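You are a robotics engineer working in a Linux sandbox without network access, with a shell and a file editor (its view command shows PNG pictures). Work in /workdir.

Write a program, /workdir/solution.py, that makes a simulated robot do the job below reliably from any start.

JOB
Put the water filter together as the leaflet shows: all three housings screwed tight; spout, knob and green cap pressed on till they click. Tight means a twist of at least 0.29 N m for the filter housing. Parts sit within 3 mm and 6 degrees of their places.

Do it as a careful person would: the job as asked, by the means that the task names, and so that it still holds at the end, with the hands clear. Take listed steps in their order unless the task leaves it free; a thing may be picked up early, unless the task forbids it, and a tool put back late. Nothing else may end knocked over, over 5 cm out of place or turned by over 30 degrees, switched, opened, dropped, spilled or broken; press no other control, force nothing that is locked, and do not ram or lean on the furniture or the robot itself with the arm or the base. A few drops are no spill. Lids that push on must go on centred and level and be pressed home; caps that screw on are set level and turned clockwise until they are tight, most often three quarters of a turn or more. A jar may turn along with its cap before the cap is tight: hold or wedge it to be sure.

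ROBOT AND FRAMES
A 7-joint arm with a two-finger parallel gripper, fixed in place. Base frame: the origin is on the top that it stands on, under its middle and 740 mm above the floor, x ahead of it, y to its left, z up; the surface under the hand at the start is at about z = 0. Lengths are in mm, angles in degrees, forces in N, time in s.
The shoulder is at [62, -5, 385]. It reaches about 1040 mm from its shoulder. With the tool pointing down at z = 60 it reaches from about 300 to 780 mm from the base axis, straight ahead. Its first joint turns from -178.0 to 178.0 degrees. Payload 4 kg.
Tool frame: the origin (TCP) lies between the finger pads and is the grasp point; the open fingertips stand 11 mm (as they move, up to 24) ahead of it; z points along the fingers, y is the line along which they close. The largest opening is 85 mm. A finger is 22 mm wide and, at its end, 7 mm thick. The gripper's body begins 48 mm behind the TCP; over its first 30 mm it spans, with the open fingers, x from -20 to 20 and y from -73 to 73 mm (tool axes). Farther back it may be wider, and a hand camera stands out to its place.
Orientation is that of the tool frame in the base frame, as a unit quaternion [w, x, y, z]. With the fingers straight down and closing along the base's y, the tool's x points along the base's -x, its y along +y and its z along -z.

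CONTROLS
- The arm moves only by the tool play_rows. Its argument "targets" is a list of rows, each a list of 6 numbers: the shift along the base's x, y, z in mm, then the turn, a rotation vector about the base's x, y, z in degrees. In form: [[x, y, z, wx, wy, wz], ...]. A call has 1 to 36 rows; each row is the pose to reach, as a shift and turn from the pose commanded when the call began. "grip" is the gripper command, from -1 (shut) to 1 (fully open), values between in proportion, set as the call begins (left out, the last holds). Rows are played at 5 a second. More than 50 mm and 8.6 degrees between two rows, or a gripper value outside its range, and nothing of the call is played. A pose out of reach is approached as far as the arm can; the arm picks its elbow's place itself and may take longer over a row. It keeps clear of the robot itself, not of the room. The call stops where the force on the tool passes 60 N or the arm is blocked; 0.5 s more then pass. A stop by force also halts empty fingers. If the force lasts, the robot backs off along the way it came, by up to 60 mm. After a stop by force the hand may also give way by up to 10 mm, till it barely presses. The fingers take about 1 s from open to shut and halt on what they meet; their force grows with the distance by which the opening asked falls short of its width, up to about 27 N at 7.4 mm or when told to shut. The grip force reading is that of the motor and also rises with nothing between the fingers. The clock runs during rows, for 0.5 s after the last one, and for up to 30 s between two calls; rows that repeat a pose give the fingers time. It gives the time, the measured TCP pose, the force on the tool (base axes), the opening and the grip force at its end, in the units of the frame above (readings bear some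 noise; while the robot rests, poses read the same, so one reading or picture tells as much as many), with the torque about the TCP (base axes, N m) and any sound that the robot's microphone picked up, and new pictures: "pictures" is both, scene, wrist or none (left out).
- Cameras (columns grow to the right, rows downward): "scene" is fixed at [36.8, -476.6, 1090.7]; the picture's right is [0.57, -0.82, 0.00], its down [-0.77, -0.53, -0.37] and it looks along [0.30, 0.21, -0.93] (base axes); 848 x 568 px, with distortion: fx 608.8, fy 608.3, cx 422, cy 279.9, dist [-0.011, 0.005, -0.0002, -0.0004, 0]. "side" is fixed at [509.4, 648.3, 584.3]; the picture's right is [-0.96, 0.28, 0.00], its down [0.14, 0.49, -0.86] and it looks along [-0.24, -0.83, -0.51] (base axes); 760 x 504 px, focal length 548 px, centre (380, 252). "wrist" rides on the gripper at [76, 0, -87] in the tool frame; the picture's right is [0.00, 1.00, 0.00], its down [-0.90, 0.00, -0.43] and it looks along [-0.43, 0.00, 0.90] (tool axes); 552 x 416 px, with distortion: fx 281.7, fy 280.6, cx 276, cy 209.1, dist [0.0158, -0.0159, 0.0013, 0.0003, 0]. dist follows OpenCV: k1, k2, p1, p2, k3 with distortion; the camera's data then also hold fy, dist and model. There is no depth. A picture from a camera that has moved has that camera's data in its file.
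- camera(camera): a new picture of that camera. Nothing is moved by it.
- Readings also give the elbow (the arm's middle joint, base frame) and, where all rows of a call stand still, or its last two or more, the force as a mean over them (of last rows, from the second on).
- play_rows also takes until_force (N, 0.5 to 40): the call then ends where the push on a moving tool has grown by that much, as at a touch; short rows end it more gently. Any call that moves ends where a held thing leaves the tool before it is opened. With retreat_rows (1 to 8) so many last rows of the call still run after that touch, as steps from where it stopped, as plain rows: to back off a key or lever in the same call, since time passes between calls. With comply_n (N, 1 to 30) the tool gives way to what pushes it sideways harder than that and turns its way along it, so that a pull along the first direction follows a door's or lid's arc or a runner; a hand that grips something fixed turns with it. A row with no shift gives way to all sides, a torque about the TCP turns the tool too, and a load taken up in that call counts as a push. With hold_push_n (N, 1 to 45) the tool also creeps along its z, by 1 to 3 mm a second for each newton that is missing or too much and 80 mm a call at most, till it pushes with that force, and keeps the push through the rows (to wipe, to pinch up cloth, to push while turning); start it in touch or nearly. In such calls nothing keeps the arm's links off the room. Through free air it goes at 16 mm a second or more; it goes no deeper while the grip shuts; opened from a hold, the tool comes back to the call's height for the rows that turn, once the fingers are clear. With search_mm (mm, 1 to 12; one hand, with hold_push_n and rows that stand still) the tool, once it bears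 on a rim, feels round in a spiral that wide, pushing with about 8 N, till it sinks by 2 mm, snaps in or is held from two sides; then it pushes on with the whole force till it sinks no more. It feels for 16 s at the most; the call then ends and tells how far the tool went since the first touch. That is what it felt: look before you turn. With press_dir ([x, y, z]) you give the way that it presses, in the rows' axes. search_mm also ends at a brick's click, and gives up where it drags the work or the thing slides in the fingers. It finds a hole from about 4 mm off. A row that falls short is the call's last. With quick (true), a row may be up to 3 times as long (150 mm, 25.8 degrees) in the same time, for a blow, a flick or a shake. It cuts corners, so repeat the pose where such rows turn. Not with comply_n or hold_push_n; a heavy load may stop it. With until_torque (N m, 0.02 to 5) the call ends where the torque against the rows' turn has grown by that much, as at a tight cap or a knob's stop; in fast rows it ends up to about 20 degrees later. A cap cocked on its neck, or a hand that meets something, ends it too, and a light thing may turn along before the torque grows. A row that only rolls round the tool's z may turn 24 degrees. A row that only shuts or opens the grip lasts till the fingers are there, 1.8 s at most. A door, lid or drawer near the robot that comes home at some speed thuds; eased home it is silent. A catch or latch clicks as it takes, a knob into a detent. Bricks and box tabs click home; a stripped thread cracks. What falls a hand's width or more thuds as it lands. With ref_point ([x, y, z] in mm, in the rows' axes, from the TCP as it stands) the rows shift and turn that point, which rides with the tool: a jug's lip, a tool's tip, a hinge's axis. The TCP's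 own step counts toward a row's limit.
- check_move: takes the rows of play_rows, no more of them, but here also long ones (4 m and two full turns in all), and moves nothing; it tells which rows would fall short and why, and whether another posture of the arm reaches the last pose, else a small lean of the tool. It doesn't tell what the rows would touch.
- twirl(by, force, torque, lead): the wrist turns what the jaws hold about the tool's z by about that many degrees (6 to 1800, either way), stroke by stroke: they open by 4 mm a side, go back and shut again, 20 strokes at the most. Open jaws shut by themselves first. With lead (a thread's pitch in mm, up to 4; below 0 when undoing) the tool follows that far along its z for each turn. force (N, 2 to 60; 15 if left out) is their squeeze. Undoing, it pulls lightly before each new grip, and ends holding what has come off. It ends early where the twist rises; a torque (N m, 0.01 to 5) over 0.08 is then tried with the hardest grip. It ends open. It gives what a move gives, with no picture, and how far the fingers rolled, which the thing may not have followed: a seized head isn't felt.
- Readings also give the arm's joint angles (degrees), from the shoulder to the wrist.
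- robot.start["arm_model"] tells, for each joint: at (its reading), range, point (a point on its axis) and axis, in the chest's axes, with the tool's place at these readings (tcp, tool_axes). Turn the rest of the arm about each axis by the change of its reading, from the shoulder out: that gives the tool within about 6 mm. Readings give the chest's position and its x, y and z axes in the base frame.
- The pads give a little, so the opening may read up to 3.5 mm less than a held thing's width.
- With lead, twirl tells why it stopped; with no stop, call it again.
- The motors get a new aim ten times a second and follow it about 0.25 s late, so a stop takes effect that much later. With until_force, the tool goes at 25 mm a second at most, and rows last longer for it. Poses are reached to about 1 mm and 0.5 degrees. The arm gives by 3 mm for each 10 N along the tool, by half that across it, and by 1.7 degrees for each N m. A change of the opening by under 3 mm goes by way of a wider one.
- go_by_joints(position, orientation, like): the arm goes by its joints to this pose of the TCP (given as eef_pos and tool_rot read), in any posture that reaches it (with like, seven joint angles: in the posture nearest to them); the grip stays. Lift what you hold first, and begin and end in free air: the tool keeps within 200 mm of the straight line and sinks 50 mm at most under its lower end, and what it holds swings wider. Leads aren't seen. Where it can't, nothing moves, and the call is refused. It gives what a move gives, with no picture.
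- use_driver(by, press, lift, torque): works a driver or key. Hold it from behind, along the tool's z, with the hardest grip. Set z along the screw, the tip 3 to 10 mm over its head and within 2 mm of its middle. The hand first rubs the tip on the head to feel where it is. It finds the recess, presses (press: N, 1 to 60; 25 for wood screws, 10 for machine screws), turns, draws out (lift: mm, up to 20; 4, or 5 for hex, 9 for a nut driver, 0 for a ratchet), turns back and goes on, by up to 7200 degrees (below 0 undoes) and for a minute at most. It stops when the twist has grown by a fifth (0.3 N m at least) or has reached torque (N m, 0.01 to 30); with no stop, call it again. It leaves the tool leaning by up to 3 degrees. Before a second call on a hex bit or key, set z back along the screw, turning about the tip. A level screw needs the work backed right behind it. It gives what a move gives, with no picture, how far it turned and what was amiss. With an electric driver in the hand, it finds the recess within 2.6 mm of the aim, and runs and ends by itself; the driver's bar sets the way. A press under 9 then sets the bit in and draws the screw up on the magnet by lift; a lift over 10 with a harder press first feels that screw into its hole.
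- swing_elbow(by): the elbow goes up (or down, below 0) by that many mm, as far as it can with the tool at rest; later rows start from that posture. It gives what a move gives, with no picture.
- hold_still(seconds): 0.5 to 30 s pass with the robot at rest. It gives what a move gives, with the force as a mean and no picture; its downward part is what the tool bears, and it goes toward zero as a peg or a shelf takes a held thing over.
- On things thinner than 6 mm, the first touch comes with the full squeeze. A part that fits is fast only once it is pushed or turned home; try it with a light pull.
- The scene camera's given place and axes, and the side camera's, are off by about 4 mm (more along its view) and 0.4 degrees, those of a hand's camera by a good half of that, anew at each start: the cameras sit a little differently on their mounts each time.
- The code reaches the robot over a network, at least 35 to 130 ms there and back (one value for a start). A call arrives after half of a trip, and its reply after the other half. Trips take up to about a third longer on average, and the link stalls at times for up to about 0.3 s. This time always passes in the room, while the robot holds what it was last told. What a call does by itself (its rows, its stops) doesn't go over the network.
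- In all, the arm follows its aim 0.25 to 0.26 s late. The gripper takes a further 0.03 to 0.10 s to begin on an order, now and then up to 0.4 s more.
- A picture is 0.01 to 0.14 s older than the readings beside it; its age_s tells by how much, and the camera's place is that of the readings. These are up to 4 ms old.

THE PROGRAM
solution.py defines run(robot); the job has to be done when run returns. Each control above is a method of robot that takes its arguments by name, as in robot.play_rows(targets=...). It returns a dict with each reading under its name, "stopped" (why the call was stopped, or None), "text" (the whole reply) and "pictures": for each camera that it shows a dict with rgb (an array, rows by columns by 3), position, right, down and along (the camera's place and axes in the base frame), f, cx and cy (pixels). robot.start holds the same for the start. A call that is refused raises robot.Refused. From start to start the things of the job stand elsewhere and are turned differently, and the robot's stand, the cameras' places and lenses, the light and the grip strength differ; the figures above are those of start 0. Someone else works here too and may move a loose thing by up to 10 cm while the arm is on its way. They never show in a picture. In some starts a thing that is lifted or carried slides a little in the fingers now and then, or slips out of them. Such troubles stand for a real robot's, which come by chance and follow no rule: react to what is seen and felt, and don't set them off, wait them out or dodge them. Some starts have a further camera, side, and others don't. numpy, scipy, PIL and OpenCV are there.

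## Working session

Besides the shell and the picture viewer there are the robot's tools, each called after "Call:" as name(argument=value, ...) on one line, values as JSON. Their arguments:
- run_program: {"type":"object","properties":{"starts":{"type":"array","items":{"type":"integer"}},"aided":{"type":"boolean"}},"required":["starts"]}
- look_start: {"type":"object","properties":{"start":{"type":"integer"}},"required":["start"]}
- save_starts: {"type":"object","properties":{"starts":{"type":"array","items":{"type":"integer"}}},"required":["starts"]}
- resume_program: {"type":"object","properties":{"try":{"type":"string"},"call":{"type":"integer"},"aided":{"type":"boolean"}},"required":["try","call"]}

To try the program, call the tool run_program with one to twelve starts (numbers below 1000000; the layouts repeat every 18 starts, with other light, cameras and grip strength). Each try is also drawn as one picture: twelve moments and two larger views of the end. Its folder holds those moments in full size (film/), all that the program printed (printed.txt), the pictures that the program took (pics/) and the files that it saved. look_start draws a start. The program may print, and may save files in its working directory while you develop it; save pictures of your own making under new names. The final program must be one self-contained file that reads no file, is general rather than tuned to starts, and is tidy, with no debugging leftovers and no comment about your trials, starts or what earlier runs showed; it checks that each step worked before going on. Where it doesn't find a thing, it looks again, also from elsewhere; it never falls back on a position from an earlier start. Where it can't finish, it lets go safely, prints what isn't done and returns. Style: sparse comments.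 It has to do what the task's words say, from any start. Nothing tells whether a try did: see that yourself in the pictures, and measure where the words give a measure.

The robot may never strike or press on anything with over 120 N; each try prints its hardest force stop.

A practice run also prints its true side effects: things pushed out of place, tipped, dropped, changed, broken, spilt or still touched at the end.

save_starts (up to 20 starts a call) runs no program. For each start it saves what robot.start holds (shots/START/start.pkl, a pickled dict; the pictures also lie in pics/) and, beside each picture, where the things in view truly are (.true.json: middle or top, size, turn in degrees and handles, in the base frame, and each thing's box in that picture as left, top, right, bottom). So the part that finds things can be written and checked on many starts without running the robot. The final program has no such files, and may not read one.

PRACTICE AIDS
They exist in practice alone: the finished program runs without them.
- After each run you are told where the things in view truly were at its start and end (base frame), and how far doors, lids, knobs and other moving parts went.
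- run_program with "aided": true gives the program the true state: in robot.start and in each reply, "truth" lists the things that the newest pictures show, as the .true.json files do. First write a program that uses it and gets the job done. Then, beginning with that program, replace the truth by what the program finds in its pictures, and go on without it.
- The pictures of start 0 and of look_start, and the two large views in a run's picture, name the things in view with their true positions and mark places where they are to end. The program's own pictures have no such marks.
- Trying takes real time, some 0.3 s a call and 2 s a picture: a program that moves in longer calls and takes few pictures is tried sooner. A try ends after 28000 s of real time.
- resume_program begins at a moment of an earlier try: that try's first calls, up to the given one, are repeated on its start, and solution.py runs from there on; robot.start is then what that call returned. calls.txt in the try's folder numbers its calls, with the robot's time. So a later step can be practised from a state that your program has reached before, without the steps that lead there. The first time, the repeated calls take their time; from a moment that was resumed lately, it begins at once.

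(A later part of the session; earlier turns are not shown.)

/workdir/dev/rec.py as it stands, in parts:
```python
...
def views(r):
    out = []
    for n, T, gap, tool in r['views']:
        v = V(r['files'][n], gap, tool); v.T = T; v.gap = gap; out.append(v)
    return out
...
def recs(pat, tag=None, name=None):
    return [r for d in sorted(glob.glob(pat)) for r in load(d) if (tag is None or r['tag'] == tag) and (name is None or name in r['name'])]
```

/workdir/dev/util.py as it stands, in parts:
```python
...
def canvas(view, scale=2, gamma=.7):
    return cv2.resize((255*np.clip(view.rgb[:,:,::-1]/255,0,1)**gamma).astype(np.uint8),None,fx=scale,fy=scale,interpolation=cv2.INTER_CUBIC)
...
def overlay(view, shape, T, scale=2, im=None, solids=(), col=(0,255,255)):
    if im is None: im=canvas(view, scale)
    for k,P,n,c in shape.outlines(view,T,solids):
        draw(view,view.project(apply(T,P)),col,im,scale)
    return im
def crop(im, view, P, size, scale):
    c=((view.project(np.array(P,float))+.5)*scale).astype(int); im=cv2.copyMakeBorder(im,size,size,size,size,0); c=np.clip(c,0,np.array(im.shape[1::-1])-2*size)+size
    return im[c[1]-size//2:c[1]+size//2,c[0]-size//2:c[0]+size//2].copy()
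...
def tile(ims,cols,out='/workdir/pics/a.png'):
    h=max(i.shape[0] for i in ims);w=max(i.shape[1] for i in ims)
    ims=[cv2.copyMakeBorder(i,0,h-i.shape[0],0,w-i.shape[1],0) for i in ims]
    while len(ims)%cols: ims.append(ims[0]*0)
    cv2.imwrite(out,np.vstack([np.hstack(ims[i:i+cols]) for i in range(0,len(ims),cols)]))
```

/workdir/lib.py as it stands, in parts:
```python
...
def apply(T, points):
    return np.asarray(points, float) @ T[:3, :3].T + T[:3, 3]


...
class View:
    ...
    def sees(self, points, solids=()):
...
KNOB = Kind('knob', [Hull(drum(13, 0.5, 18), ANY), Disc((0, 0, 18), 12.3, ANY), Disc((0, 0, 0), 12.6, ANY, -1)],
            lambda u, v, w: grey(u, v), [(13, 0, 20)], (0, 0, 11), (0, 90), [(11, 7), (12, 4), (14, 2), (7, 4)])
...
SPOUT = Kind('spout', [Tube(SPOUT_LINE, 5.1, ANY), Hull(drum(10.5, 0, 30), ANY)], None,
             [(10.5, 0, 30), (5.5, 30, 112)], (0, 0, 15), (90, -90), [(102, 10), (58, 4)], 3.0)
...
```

```bash
cd /workdir; python3 -m dev.short runs/018_* | cut -c1-330 | sed 's/! test drop.;//'
```

```text
== runs/018_start13
 survey 115.5 mount [ 0.6 -0.4 0.6] [-0.16 0.2 -0.15] bias [ 0.6 -0.3 -0.1] missing [];
VENT 34: hover .00; DROP 44 [ 112. -239. 90.] lean 0; 
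VENT 48: again .81 w.73; inspect .87 w.83; hole 0.42 0.04;
VENT 68: hover .00 e56.6; ! the vent cap is not where it was.;
VENT 73: again .86 w.78; inspect .93 w.89; hole 0.42 0.04;
VENT 88: hover .96; held .73; base .00; low3 7.7; ~sank; felt: [ 0. -1.1 1.8] stop; ~ snap; low17 0.7; seated .00;
KNOB 110: inspect .75 w.60; hover .73; DROP 128 [ 67. -449. 123.] lean 38; ~None thud; 
KNOB 132: again .53 w.48 L0/85 e3.0; inspect .63 w.55 L88/85; hole 0.42 -0.01;
KNOB 146: MOVE knob from lean 88 to 0 cost 149; hover .54 L88/85; held .58; low3 2.5; inspect .84 w.78; hole 0.42 0.01;
KNOB 172: hover .74; held .83; base .00; low3 8.4; ~sank snap; felt: [-0.3 0.1 0.7] stop; low17 0.7; seated .86;
RING 193: hover .84; DROP 207 [447. 138. 88.] lean 21; 
RING 211: again .00 w.91 L12/13; inspect .98 w.93 L13/13;
RING 227: hover .87; held .92; base .00; low3 0.9; seated .98;
RING 243: hover .91; DROP 257 [562. 254. 86.] lean 29; 
RING 261: again .00 w.91; inspect .94 w.90;
RING 276: hover .74 L13/13; held .90; SLID [-2.1 -1.2 -1.5]; held .90; base .00; low3 -0.1; seated .99;
RING 295: hover .71; held .88; SLID [-1.4 1.4 -1.9]; held .87; base .00; low3 3.8; seated .97;
SEDI 315: hover .84; DROP 328 [714. -48. 176.] lean 0; 
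SEDI 332: again .86 w.77 L85/81 e2.3; inspect .91 w.69 L82/81;
SEDI 346: MOVE sediment cartridge from lean 82 to 0 cost 88; hover .97 L82/81; held .91; low3 2.4; inspect .81 w.49;
SEDI 372: hover .74; held .89; base .00; low3 1.2; low10 1.4; seated .85;
CARB 392: hover .99; DROP 403 [564. 0. 162.] lean 26; 
CARB 407: again .95 w.83 L97/83; inspect .95 w.71 L98/83;
CARB 422: MOVE carbon cartridge from lean 98 to 90 cost 15; hover .97 L98/83; held .75 L89/90; low3 -0.3; inspect .97 w.92 L90/90;
CARB 448: MOVE carbon cartridge from lean 90 to 0 cost 104; hover .97 L90/90; ! there is no free way.; held .95 L90/90; low3 -0.5; inspect .97 w.92 L90/90;
CARB 476: MOVE carbon cartridge from lean 90 to 0 cost 102; hover .93 L90/90; held .93 L0/180; low3 1.5; inspect .81 w.77 L0/180;
CARB 503: hover .99 L0/180; held .93 L1/179; base .00; low3 0.2; low10 0.1; seated .96 L0/180;
MINE 522: hover .98; DROP 533 [409. 86. 172.] lean 20; ~None thud; 
MINE 537: again .96 w.87 L88/90; inspect .91 w.83 L90/90;
MINE 551: MOVE mineral cartridge from lean 90 to 0 cost 97; hover .95 L90/90; held .90 L0/180; low3 1.1; inspect .98 w.79 L0/180;
MINE 577: hover .99 L0/180; held .88 L0/179; base .00; low3 1.2; low10 1.2; seated .83 L0/180;
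STOP 601: inspect .87 w.79; hover .94; DROP 619 [661. 81. 93.] lean 30; 
STOP 623: again .59 w.46 L87/90; inspect .76 w.69 L90/90;
STOP 636: inspect .91 w.82; hover .97; held .80; base .00; low3 0.3; low12 0.3; seated .95;
STOP 664: inspect .92 w.83; hover .95; DROP 681 [ 519. -117. 103.] lean 21; 
STOP 685: again .99 w.90; inspect .84 w.80;
STOP 702: hover .76; held .73; base .00; low3 -0.6; low12 -0.6; seated .73;
STOP 723: MOVE stopper from lean 90 to 0 cost 95; hover .97 L90/90; held .71; low3 1.; inspect .87 w.83;
STOP 752: hover .78; held .71; base .00; low3 -0.9; low12 -1.; seated .95;
HOUS 772: hover .84; DROP 783 [-118. -390. 244.] lean 23; ~None thud; 
HOUS 787: again .83 w.63; inspect .74 w.61;
HOUS 800: hover .78; held .70; base .00; low4 -0.2; twirl: [-0.3 -0.7 -5.] 720.0; ~tq; twirl: [ 0.3 -0.6 -7.2] 348.0 stop; base .00; seated .82;
HOUS 840: hover .87; DROP 851 [ 309. -549. 223.] lean 0; ~None thud; 
HOUS 855: again .88 w.70; inspect .68 w.56;
HOUS 870: hover .74; held .67; low4 -0.5; twirl: [-1. 0.1 -4.3] 720.0; ~tq; twirl: [-3.3 -0.9 -6.6] 360.0 stop; seated .81;
HOUS 897: hover .89; held .66; base .00; low4 -1.2; twirl: [-1.2 0.5 -4.2] 720.0; ~tq; twirl: [-2.9 1.7 -6.1] 344.0 stop; base .00; seated .87;
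SPOU 934: inspect .82 w.66; hover .73; DROP 951 [ 124. -305. 207.] lean 38; ~None thud; 
SPOU 955: inspect .15 w.05 L1/93 e58.6; again .85 w.69 L92/93; inspect .72 w.61 L93/93;
SPOU 977: MOVE spout from lean 93 to 0 cost 147; hover .69 L93/93; held .83; low3 20.3; ! the spout did not go onto its stand.; held .79; low3 20.3; ! the spout did not go onto its stand.; held .80; SLID [-0.8 0.7 -0.2]; held .90; low3 20.; ! the spout did not go onto its stand.; held .86; low3 20.; ! the spout did not go onto i
SPOU 1087: inspect .11 w.03 L1/93 e122.3; again .84 w.71 L92/93; inspect .71 w.63 L93/93; Traceback (most recent call last):; File "solution.py", line 1597, in run; m.work(); ~~~~~~^^; File "solution.py", line 1543, in work; raise Hopeless(f'the {seats[0].kind.name} could not be fitted'); <run_path>.Hopeless: the spout could not
== runs/018_start5
 survey 49.9 mount [ 0. -1. -0.6] [-0.18 -0.28 0.07] bias [0.3 0.7 0.] missing [];
VENT 22: hover .99; DROP 36 [ 100. -309. 120.] lean 37; ~None thud; 
VENT 40: again .81 w.73 L91/90; inspect .85 w.81 L90/90; hole 0.82 0.12;
VENT 55: MOVE vent cap from lean 90 to 90 cost 78; hover .90 L90/90; held .46 L90/90; low3 -0.1; inspect .84 w.80 L88/86; hole 0.69 0.21;
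VENT 78: MOVE vent cap from lean 88 to 0 cost 114; hover .77 L88/86; held .57; low3 0.1; inspect .86 w.82; hole 0.42 0.13;
VENT 103: hover .94; held .67; base .00; low3 7.; ~sank; felt: [0.7 0.6 0.8] stop; ~None snap; low17 -0.4; seated .00;
KNOB 124: inspect .81 w.64; hover .81; DROP 140 [ 258. -476. 92.] lean 24; 
KNOB 144: again .34 w.13 L0/90 e236.7; again .28 w.12 L91/90 e236.5; again .27 w.12 L89/90 e236.1; again .28 w.11 L0/90 e234.0; again .43 w.36 L90/90 e251.6; inspect .34 w.27 L90/90 e257.8; again .34 w.27 L0/90 e371.8; inspect .53 w.43 L91/90 e376.2; hole 0.42 0.00;
KNOB 189: MOVE housing from lean 0 to 0 cost 2; hover .77; NEIGHBOUR knob; held .77; low3 0.1; inspect .64 w.53;
KNOB 219: MOVE knob from lean 91 to 0 cost 138; hover .17 L91/90 e373.5; ! the knob is not where it was.;
KNOB 227: again .53 w.40 L92/90 e394.6; inspect .35 w.28 L86/90 e391.6; again .51 w.39 L88/90 e394.6; again .47 w.38 L90/90 e383.0; again .40 w.32 L93/90 e397.1; again .34 w.24 L0/90 e382.1; again .32 w.21 L0/90 e563.9; inspect .24 w.18 L0/90 e568.8; again .28 w.21 L0/90 e652.4; again .25 w.17 L0/90 e567.6; again .44 w.30 L0/90 
KNOB 324: MOVE knob from lean 92 to 90 cost 74; hover .64 L92/90 e979.2; ! the knob was missed.;
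KNOB 334: again .76 w.68 L93/90 e981.5; inspect .31 w.26 L89/90 e981.0; again .75 w.67 L86/90 e981.5; again .63 w.57 L91/90 e981.0; again .63 w.56 L89/90 e981.3; again .81 w.70 L94/90 e981.3; again .81 w.70 L86/90 e981.2; again .66 w.56 L91/90 e984.1; again .65 w.54 L88/90 e982.6; again .68 w.58 L89/90 e983.6; again .60 w.52 L87
```

```bash
cd /workdir && python3 - <<'E'
from dev.rec import *
ims=[]
for name in ('sediment','carbon','mineral'):
    r=recs('runs/018_start13','inspect',name)[0]
    for v in views(r)[:2]: ims.append(crop(canvas(v,1.7),v,apply(r['T'],(0,0,46)),260,1.7))
r=recs('runs/018_start13','inspect','spout')[1]
for v in views(r)[:2]: ims.append(crop(overlay(v,SPOUT,r['T'],2),v,apply(r['T'],(0,0,30)),260,2))
R=recs('runs/018_start5',None,'knob')
t=np.array([252,-625,13.])
r=[r for r in R if r['tag']=='again'][-1]
vs=sorted([v for v in views(r) if v.sees(t[None])[0]],key=lambda v:np.linalg.norm(v.eye-t))
print(len(vs),[round(np.linalg.norm(v.eye-t)) for v in vs])
for v in vs[:2]: ims.append(crop(canvas(v,3),v,t,260,3))
for r in [r for r in R if r['tag']=='inspect' and r['score']>.5][1:3]:
    v=views(r)[0]; ims.append(crop(overlay(v,KNOB,r['T'],2),v,apply(r['T'],(0,0,10)),260,2))
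tile(ims,4)
E
```

```text
0 []
```

View /workdir/pics/a.png

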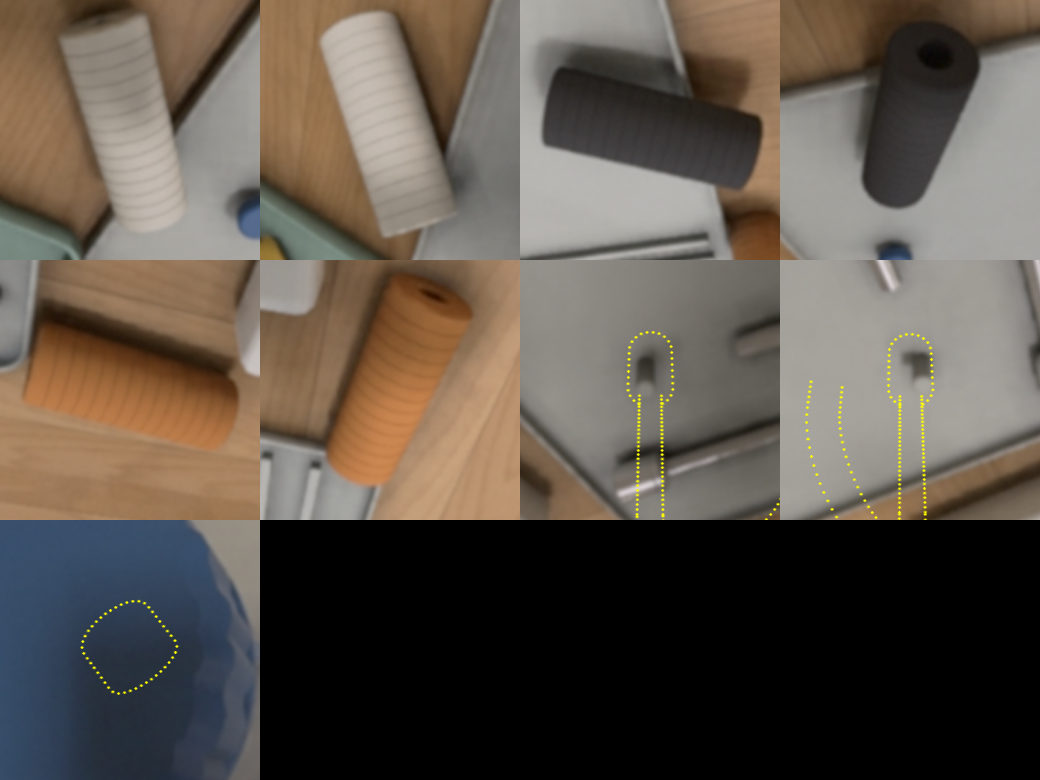

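```bash
cd /workdir && ls && wc -l src/*.py dev/*.py && cat build.sh && cat src/10_head.py src/20_arm.py src/30_motion.py
```

```text
build.sh
dev
explore_head.py
geo.py
lib.py
mont.py
o1.txt
o2.txt
old
pics
rect.py
runs
shots
solution.py
src
start0
t1.py
t10.py
t2.py
t3.py
t4.py
t5.py
t6.py
t7.py
t8.py
t9.py
truth.py
    83 src/10_head.py
   177 src/20_arm.py
   131 src/30_motion.py
    22 src/40_room.py
   214 src/50_view.py
    89 src/60_parts.py
   213 src/70_scene.py
   223 src/80_look.py
   399 src/90_job.py
    47 dev/base.py
    34 dev/data.py
    15 dev/drop.py
    16 dev/e1.py
   104 dev/e2.py
    25 dev/e3.py
    35 dev/e4.py
     4 dev/ed.py
    23 dev/holdtest.py
    51 dev/hook.py
    31 dev/offline.py
    20 dev/rec.py
    16 dev/short.py
    24 dev/sus.py
    32 dev/util.py
  2028 total
#!/bin/bash
# usage: build.sh [extra files]; joins src/*.py and the extras into solution.py
cd /workdir; cat src/[0-9]*.py "$@" > solution.py; cat src/[0-9]*.py > lib.py
"""Puts the water filter together as its leaflet shows. Lengths in mm, angles in degrees."""
import collections
import contextlib
import copy
import re

import cv2
import numpy as np
from scipy.spatial.transform import Rotation

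X, Y, Z = np.eye(3)
HERE = np.eye(4)


class Trouble(Exception):
    """A step that did not work."""


class NoWay(Trouble):
    """The arm cannot get there."""


class Hopeless(Exception):
    """Something that another try will not mend."""


# ---------------------------------------------------------------- poses

def unit(v):
    return v / np.maximum(np.linalg.norm(v, axis=-1, keepdims=True), 1e-9)


def shift(x=0.0, y=0.0, z=0.0):
    T = np.eye(4)
    T[:3, 3] = x, y, z
    return T


def turn(axis, angle=1.0):
    T = np.eye(4)
    T[:3, :3] = Rotation.from_rotvec(np.asarray(axis, float) * angle, degrees=True).as_matrix()
    return T


def apply(T, points):
    return np.asarray(points, float) @ T[:3, :3].T + T[:3, 3]


def inv(T):
    return np.linalg.inv(T)


def rotvec(R):
    return Rotation.from_matrix(R).as_rotvec(degrees=True)


def wrap(angle):
    return (angle + 180) % 360 - 180


def heading(v):
    return np.degrees(np.arctan2(v[..., 1], v[..., 0]))


def angle_between(a, b):
    return np.degrees(np.arccos(np.clip(unit(a) @ unit(b), -1, 1)))


def lean_of(T):
    return angle_between(T[:3, 2], Z)


def pointing(yaw, tilt=0.0):
    """Tool pointing down, its camera behind it as seen along yaw, the fingers tilted forward."""
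    return turn(Z, yaw) @ turn(Y, 180 - tilt)


def between(A, B, step=45.0, step_angle=8.0):
    """Poses on the straight way from A to B, without A."""
    d, w = B[:3, 3] - A[:3, 3], rotvec(B[:3, :3] @ A[:3, :3].T)
    n = int(max(np.linalg.norm(d) / step, np.linalg.norm(w) / step_angle)) + 1
    return [shift(*(A[:3, 3] + d * s)) @ turn(w, s) @ shift(*-A[:3, 3]) @ A for s in np.arange(1, n + 1) / n]


# ---------------------------------------------------------------- the arm and what is in its way

class Solid:
    """A box, or an upright cylinder if only a radius and a height are given."""

    def __init__(self, T, low, high):
        low, high = np.array(low, float), np.array(high, float)
        self.round = len(low) == 2
        middle = (0, 0, (low[1] + high[1]) / 2) if self.round else (low + high) / 2
        self.half = np.array([high[0], (high[1] - low[1]) / 2]) if self.round else (high - low) / 2
        self.T = T @ shift(*middle)

    def at(self, T):
        solid = copy.copy(self)
        solid.T = T @ self.T
        return solid

    def distance(self, points):
        p = (points - self.T[:3, 3]) @ self.T[:3, :3]
        if self.round:
            p = np.stack([np.hypot(p[..., 0], p[..., 1]), p[..., 2]], -1)
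        d = np.abs(p) - self.half
        return np.linalg.norm(np.maximum(d, 0), axis=-1) + np.minimum(d.max(-1), 0)

    def hides(self, points, eye):
        p = (points - self.T[:3, 3]) @ self.T[:3, :3]
        d = (eye - self.T[:3, 3]) @ self.T[:3, :3] - p + 1e-7
        half = self.half[[0, 0, 1]] if self.round else self.half
        a, b = (-half - p) / d, (half - p) / d
        enter, leave = np.maximum(np.minimum(a, b).max(-1), 0), np.minimum(np.maximum(a, b).min(-1), 1)
        if not self.round:
            return enter < leave
        p, d = p[..., :2], d[..., :2]
        nearest = np.clip(-(p * d).sum(-1) / (d * d).sum(-1), enter, leave)
        return (enter < leave) & (np.linalg.norm(p + nearest[..., None] * d, axis=-1) < half[0])


def circle(radius, z=0.0, n=48):
    a = np.arange(n) * 2 * np.pi / n
    return np.stack([radius * np.cos(a), radius * np.sin(a), np.full(n, float(z))], 1)


def post(T, radius, low, high):
    return Solid(T, (0, low), (radius, high))


ROBOT_BODY = [Solid(np.eye(4), (-97, -134, 0), (123, 222, 100)), post(shift(60), 52, 100, 440),
              post(shift(-62, 174), 45, 100, 1100)]


def fingertip(gap):
    """How far the fingertips stand ahead of the TCP at this opening."""
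    return np.sqrt(57.2 ** 2 - (gap / 2 - 4.9) ** 2) - 32.6


def hand_spheres(gap, care=1.0):
    """The hand as rows of x, y, z, radius and the room to spare that is wanted there."""
    tip, inner = fingertip(gap), gap / 2
    rows = [(0, y, -70, 22, 4) for y in (-22, 0, 22)]
    rows += [(0, 0, z, 42, 8) for z in (-115, -150, -190, -230, -270)]
    rows += [(55, y, -149, 22, 8) for y in (-30, 0, 30)]
    rows += [(82, 0, -98, 22, 6), (55, 0, -110, 10, 6), (-42, 0, -92, 20, 6), (-42, 0, -108, 20, 6)]
    for side in (-1, 1):
        rows += [(x, side * (inner + r), tip - back, r, 0) for x in (-7.5, 0, 7.5)
                 for back, r in ((3.5, 3.5), (12, 4), (21, 4.5), (31, 5))]
        for x in (-8, 8):
            rows += [(x, side * (inner + 17), tip - 48, 13, 3), (x, side * (inner / 2 + 39), -58, 13, 4),
                     (x, side * 60, -78, 13, 4)]
    return np.array(rows, float) * [1, 1, 1, 1, care]


def hand_solids(T, gap):
    """What of the hand may hide things from its camera."""
    tip, inner = fingertip(gap), gap / 2
    solids = [Solid(T, (-22, -45, -100), (24, 45, -53))]
    for side in (T, T @ turn(Z, 180)):
        solids += [Solid(side, (-12, inner - 0.3, tip - 40), (12, inner + 8.5, tip - 0.5)),
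                   Solid(side, (-16, inner + 7, tip - 50), (16, inner + 14, tip - 23)),
                   Solid(side, (-21, inner - 1, tip - 62), (21, inner + 25, tip - 40)),
                   Solid(side, (-21, inner / 2 + 5, -70), (21, inner / 2 + 52, tip - 52))]
    return solids


def room_to_spare(spheres, poses, solids):
    """The least distance, for each pose, of spheres that ride with it from the solids."""
    poses = np.reshape(poses, (-1, 4, 4))
    points = np.einsum('nij,kj->nki', poses[:, :3, :3], spheres[:, :3]) + poses[:, None, :3, 3]
    return least_distance(points, spheres[:, 3] + spheres[:, 4], solids)


def least_distance(points, radii, solids):
    least = np.full(len(points), 60.0)
    middle = points.mean(1)
    reach = (np.linalg.norm(points - middle[:, None], axis=-1) + radii).max(1)
    for solid in solids:
        near = solid.distance(middle) - reach < least
        if near.any():
            least[near] = np.minimum(least[near], (solid.distance(points[near]) - radii).min(1))
    return least


class Arm:
    """Kinematics, for many postures at once."""
    SPARE = np.array([10, 10, 10, 1.5, 10, 8, 22])

    def __init__(self, start):
        model = start['arm_model']
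        chest = shift(*start['chest position'])
        chest[:3, :3] = np.transpose(start['chest axes'])
        self.at = np.array(model['at'])
        self.low, self.high = np.transpose(model['range']) + [self.SPARE, -self.SPARE]
        self.points = apply(chest, model['point'])
        self.axes = unit(np.array(model['axis']) @ chest[:3, :3].T)
        tool = shift(*model['tcp'])
        tool[:3, :3] = Rotation.from_matrix(np.transpose(model['tool_axes'])).as_matrix()
        self.tool = chest @ tool
        self.foot = np.append(self.points[0, :2], self.points[1, 2])
        self.upper, self.fore = np.linalg.norm(self.points[[3, 5]] - self.points[[1, 3]], axis=1)
        self.hand = np.linalg.norm(self.tool[:3, 3] - self.points[5])

    def forward(self, q):
        """Tool poses, and the joints' points and axes."""
        q = np.radians(np.atleast_2d(q) - self.at)
        R, t = np.tile(np.eye(3), (len(q), 1, 1)), np.zeros((len(q), 3))
        points, axes = [], []
        for k, (point, axis) in enumerate(zip(self.points, self.axes)):
            points.append(R @ point + t)
            axes.append(R @ axis)
            K = np.cross(np.eye(3), axis)
            R = R @ (np.eye(3) + np.sin(q[:, k, None, None]) * K + (1 - np.cos(q[:, k, None, None])) * (K @ K))
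            t = points[-1] - R @ point
        T = np.tile(np.eye(4), (len(q), 1, 1))
        T[:, :3, :3], T[:, :3, 3] = R @ self.tool[:3, :3], R @ self.tool[:3, 3] + t
        return T, np.stack(points, 1), np.stack(axes, 1)

    def elbow_up(self, T):
        """Postures near those that reach the poses with the elbow straight up."""
        wrist = T[:, :3, 3] - self.hand * T[:, :3, 2] - self.foot
        a, b = self.upper, self.fore
        d = np.clip(np.linalg.norm(wrist, axis=1), a - b + 1, a + b - 1)
        q = np.zeros((len(T), 7))
        q[:, 0] = np.arctan2(wrist[:, 1], wrist[:, 0])
        q[:, 1] = np.arctan2(np.hypot(wrist[:, 0], wrist[:, 1]), wrist[:, 2]) \
            - np.arccos((a * a + d * d - b * b) / (2 * a * d))
        q[:, 3] = np.pi - np.arccos((a * a + b * b - d * d) / (2 * a * b))
        forearm = Rotation.from_euler('ZY', np.c_[q[:, 0], q[:, 1] + q[:, 3]]).as_matrix()
        local = forearm.transpose(0, 2, 1) @ T[:, :3, :3]
        q[:, 5] = np.arctan2(local[:, 0, 2], local[:, 2, 2])
        roll = Rotation.from_euler('y', -q[:, 5]).as_matrix() @ local
        q[:, 6] = np.arctan2(roll[:, 1, 0], -roll[:, 0, 0])
        return np.degrees(q)

    def solve(self, T, seed=None):
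        """Joint angles for the poses, and how many degrees they keep from their ends (below 0: no good)."""
        T = np.reshape(T, (-1, 4, 4))
        q = self.elbow_up(T) if seed is None else np.array(np.broadcast_to(seed, (len(T), 7)), float)
        for _ in range(9):
            now, points, axes = self.forward(q)
            error = np.c_[(T[:, :3, 3] - now[:, :3, 3]) / 300,
                          np.cross(now[:, :3, :3], T[:, :3, :3], axis=1).sum(2) / 2]
            J = np.concatenate([np.cross(axes, now[:, None, :3, 3] - points) / 300, axes], 2)
            step = J @ np.linalg.solve(J.transpose(0, 2, 1) @ J + 2e-3 * np.eye(6), error[..., None])
            q += np.degrees(np.clip(step[..., 0], -0.4, 0.4))
        if seed is None:
            q = wrap(q)
        spare = np.minimum(q - self.low, self.high - q).min(1)
        return q, np.where((np.linalg.norm(error, axis=1) < 0.006) & (q[:, 3] > 14), spare, -99)

    def room(self, q, solids):
        """Room to spare for the links."""
        _, points, _ = self.forward(q)
        shoulder, elbow, wrist = points[:, 1], points[:, 3], points[:, 5]
        chain = [shoulder + (elbow - shoulder) * s for s in (0.5, 0.75, 1)]
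        chain += [elbow + (wrist - elbow) * s for s in (0.25, 0.5, 0.75, 1)]
        return least_distance(np.stack(chain, 1), np.array([70, 75, 85, 70, 60, 60, 68]), solids)

# ---------------------------------------------------------------- moving

class Mover:
    """Keeps track of the commanded pose and of what was heard, and finds ways through free air."""

    def __init__(self, robot):
        self.robot = robot
        self.arm = Arm(robot.start)
        self.sounds = []
        self.bias = np.zeros(3)
        self.note(robot.start)
        self.aim = self.pose
        self.opening = self.gap

    def note(self, reply):
        self.reply = reply
        self.stopped = reply['stopped'] or ('out of reach' if 'out of reach' in reply['text'] else '')
        w, *v = reply['tool_rot']
        self.pose = shift(*reply['eef_pos'] - self.bias)
        self.pose[:3, :3] = Rotation.from_quat([*v, w]).as_matrix()
        self.joints = np.array(reply['joint angles'], float)
        self.force = np.array(reply.get('mean force', reply['ft_force']), float)
        self.gap = reply['finger_gap']
        self.sounds += re.findall(r'snap|click|pop|crack|thud', str(reply.get('heard', '')))

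    def play(self, poses, opening=None, **options):
        """One call. Tells whether all of its rows were played."""
        rows = [[*(T[:3, 3] - self.aim[:3, 3]), *rotvec(T[:3, :3] @ self.aim[:3, :3].T)] for T in poses]
        if opening is not None:
            self.opening = float(np.clip(opening, 0, 85))
            options['grip'] = self.opening / 42.5 - 1
        self.note(self.robot.play_rows(targets=np.round(rows, 3).tolist(), pictures='none', **options))
        if "row's line" in self.stopped:
            way = np.array([T for A, B in zip([self.aim] + poses, poses) for T in between(A, B, 0.2, 1)])
            self.aim = way[np.linalg.norm(way[:, :3, 3] - self.pose[:3, 3], axis=1).argmin()]
        else:
            self.aim = self.pose if self.stopped else poses[-1]
        if 'left the tool' in self.stopped:
            raise Trouble('a part slipped out of the fingers')
        return not self.stopped

    def follow(self, poses, **options):
        for first in range(0, len(poses), 30):
            if not self.play(poses[first:first + 30], **options):
                raise Trouble(f'a move ended early: {self.stopped}')

    def line(self, T, step=30.0, **options):
        self.follow(between(self.aim, T, step), **options)

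    def rise(self, height, step=20.0):
        self.line(shift(z=height) @ self.aim, step)

    def grip(self, opening):
        self.play([self.aim] * 2, opening)

    def touch(self, T, force, step):
        """Goes toward T until the push has grown by force. Tells whether it did."""
        poses = between(self.aim, T, step, 2)
        return not all(self.play(poses[k:k + 36], until_force=force) for k in range(0, len(poses), 36))

    def settle(self, T, within=0.5):
        """Circles in on T, so that no joint is left sticking short of it."""
        spiral = [shift(*r * np.array([np.cos(a), np.sin(a), 0.4 * np.sin(a / 2)])) @ T
                  for a, r in zip(np.arange(8) * np.pi / 2, np.linspace(1.3, 0.2, 8))]
        for _ in range(4):
            if np.linalg.norm((self.pose - T)[:2, 3]) < within and np.linalg.norm(self.aim - T) < 0.01:
                return
            self.follow(between(self.aim, T, 4, 2) + spiral + [T])

    def swing(self, T, posture):
        x, y, z, w = Rotation.from_matrix(T[:3, :3]).as_quat()
        try:
            self.note(self.robot.go_by_joints(position=(T[:3, 3] + self.bias).tolist(),
                                              orientation=[w, x, y, z], like=posture.tolist()))
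        except self.robot.Refused:
            poses = [self.aim]
            for via in [*self.arm.forward(joint_way([self.joints, posture], 8))[0][:-1], T]:
                poses += between(poses[-1], via)
            return self.follow(poses[1:])
        self.aim = self.pose if self.stopped else T
        if self.stopped:
            raise Trouble(f'a move ended early: {self.stopped}')

    def plan(self, goal, posture, spheres, solids):
        """Postures to pass: the shortest of a few routes, straight or over a height, that keeps clear."""
        arm = self.arm
        begin = arm.solve(self.aim, self.joints)[0][0]
        raised = []
        for T, q in ((self.aim, begin), (goal, posture)):
            ups, spare = arm.solve([shift(z=height) @ T for height in (35, 80, 150)], q)
            raised.append([[]] + [[up] for up in ups[spare > -1]])
        middles = [[]]
        for lean, bend in ((30, 112), (16, 105), (8, 100), (22, 88), (0, 118)):
            over = [np.clip([q[0], lean, 0, bend, 0, 180 - lean - bend, q[6] + q[4] * np.cos(np.radians(q[5]))],
                            arm.low, arm.high) for q in (begin, posture)]
            middles += [over, [(over[0] + over[1]) / 2]]
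        routes = sorted((np.array([begin, *a, *middle, *b, posture]) for a in raised[0] for b in raised[1]
                         for middle in middles), key=lambda q: (np.abs(np.diff(q, axis=0)).max(1) + 15).sum())

        def room(q):
            return np.minimum(room_to_spare(spheres, arm.forward(q)[0], solids + ROBOT_BODY), arm.room(q, solids))

        ends = room(np.array([begin, posture]))
        best, best_lack = None, 8.0
        for route in routes:
            way = joint_way(route, 2)
            at = arm.forward(way)[0][:, :3, 3]
            wanted = np.minimum(*(end - 1 + 0.1 * np.linalg.norm(at - T[:3, 3], axis=1)
                                  for end, T in zip(ends, (self.aim, goal))))
            lack = (np.minimum(wanted, 20) - room(way)).max()
            if lack < best_lack:
                best, best_lack = route, lack
            if lack <= 0:
                break
        if best is None:
            raise NoWay('there is no free way')
        return best

    def travel(self, goal, posture, spheres, solids):
        stops = joint_way(self.plan(goal, posture, spheres, solids), [70, 40, 90, 60, 400, 90, 400])
        for q in stops[:-1]:
            self.swing(self.arm.forward(q)[0][0], q)
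        self.swing(goal, posture)


def joint_way(postures, step):
    """Postures on the straight joint moves from one to the next, without the first."""
    counts = (np.abs(np.diff(postures, axis=0)) / step).max(1).astype(int) + 1
    return np.vstack([np.linspace(a, b, n + 1)[1:] for a, b, n in zip(postures, postures[1:], counts)])
```

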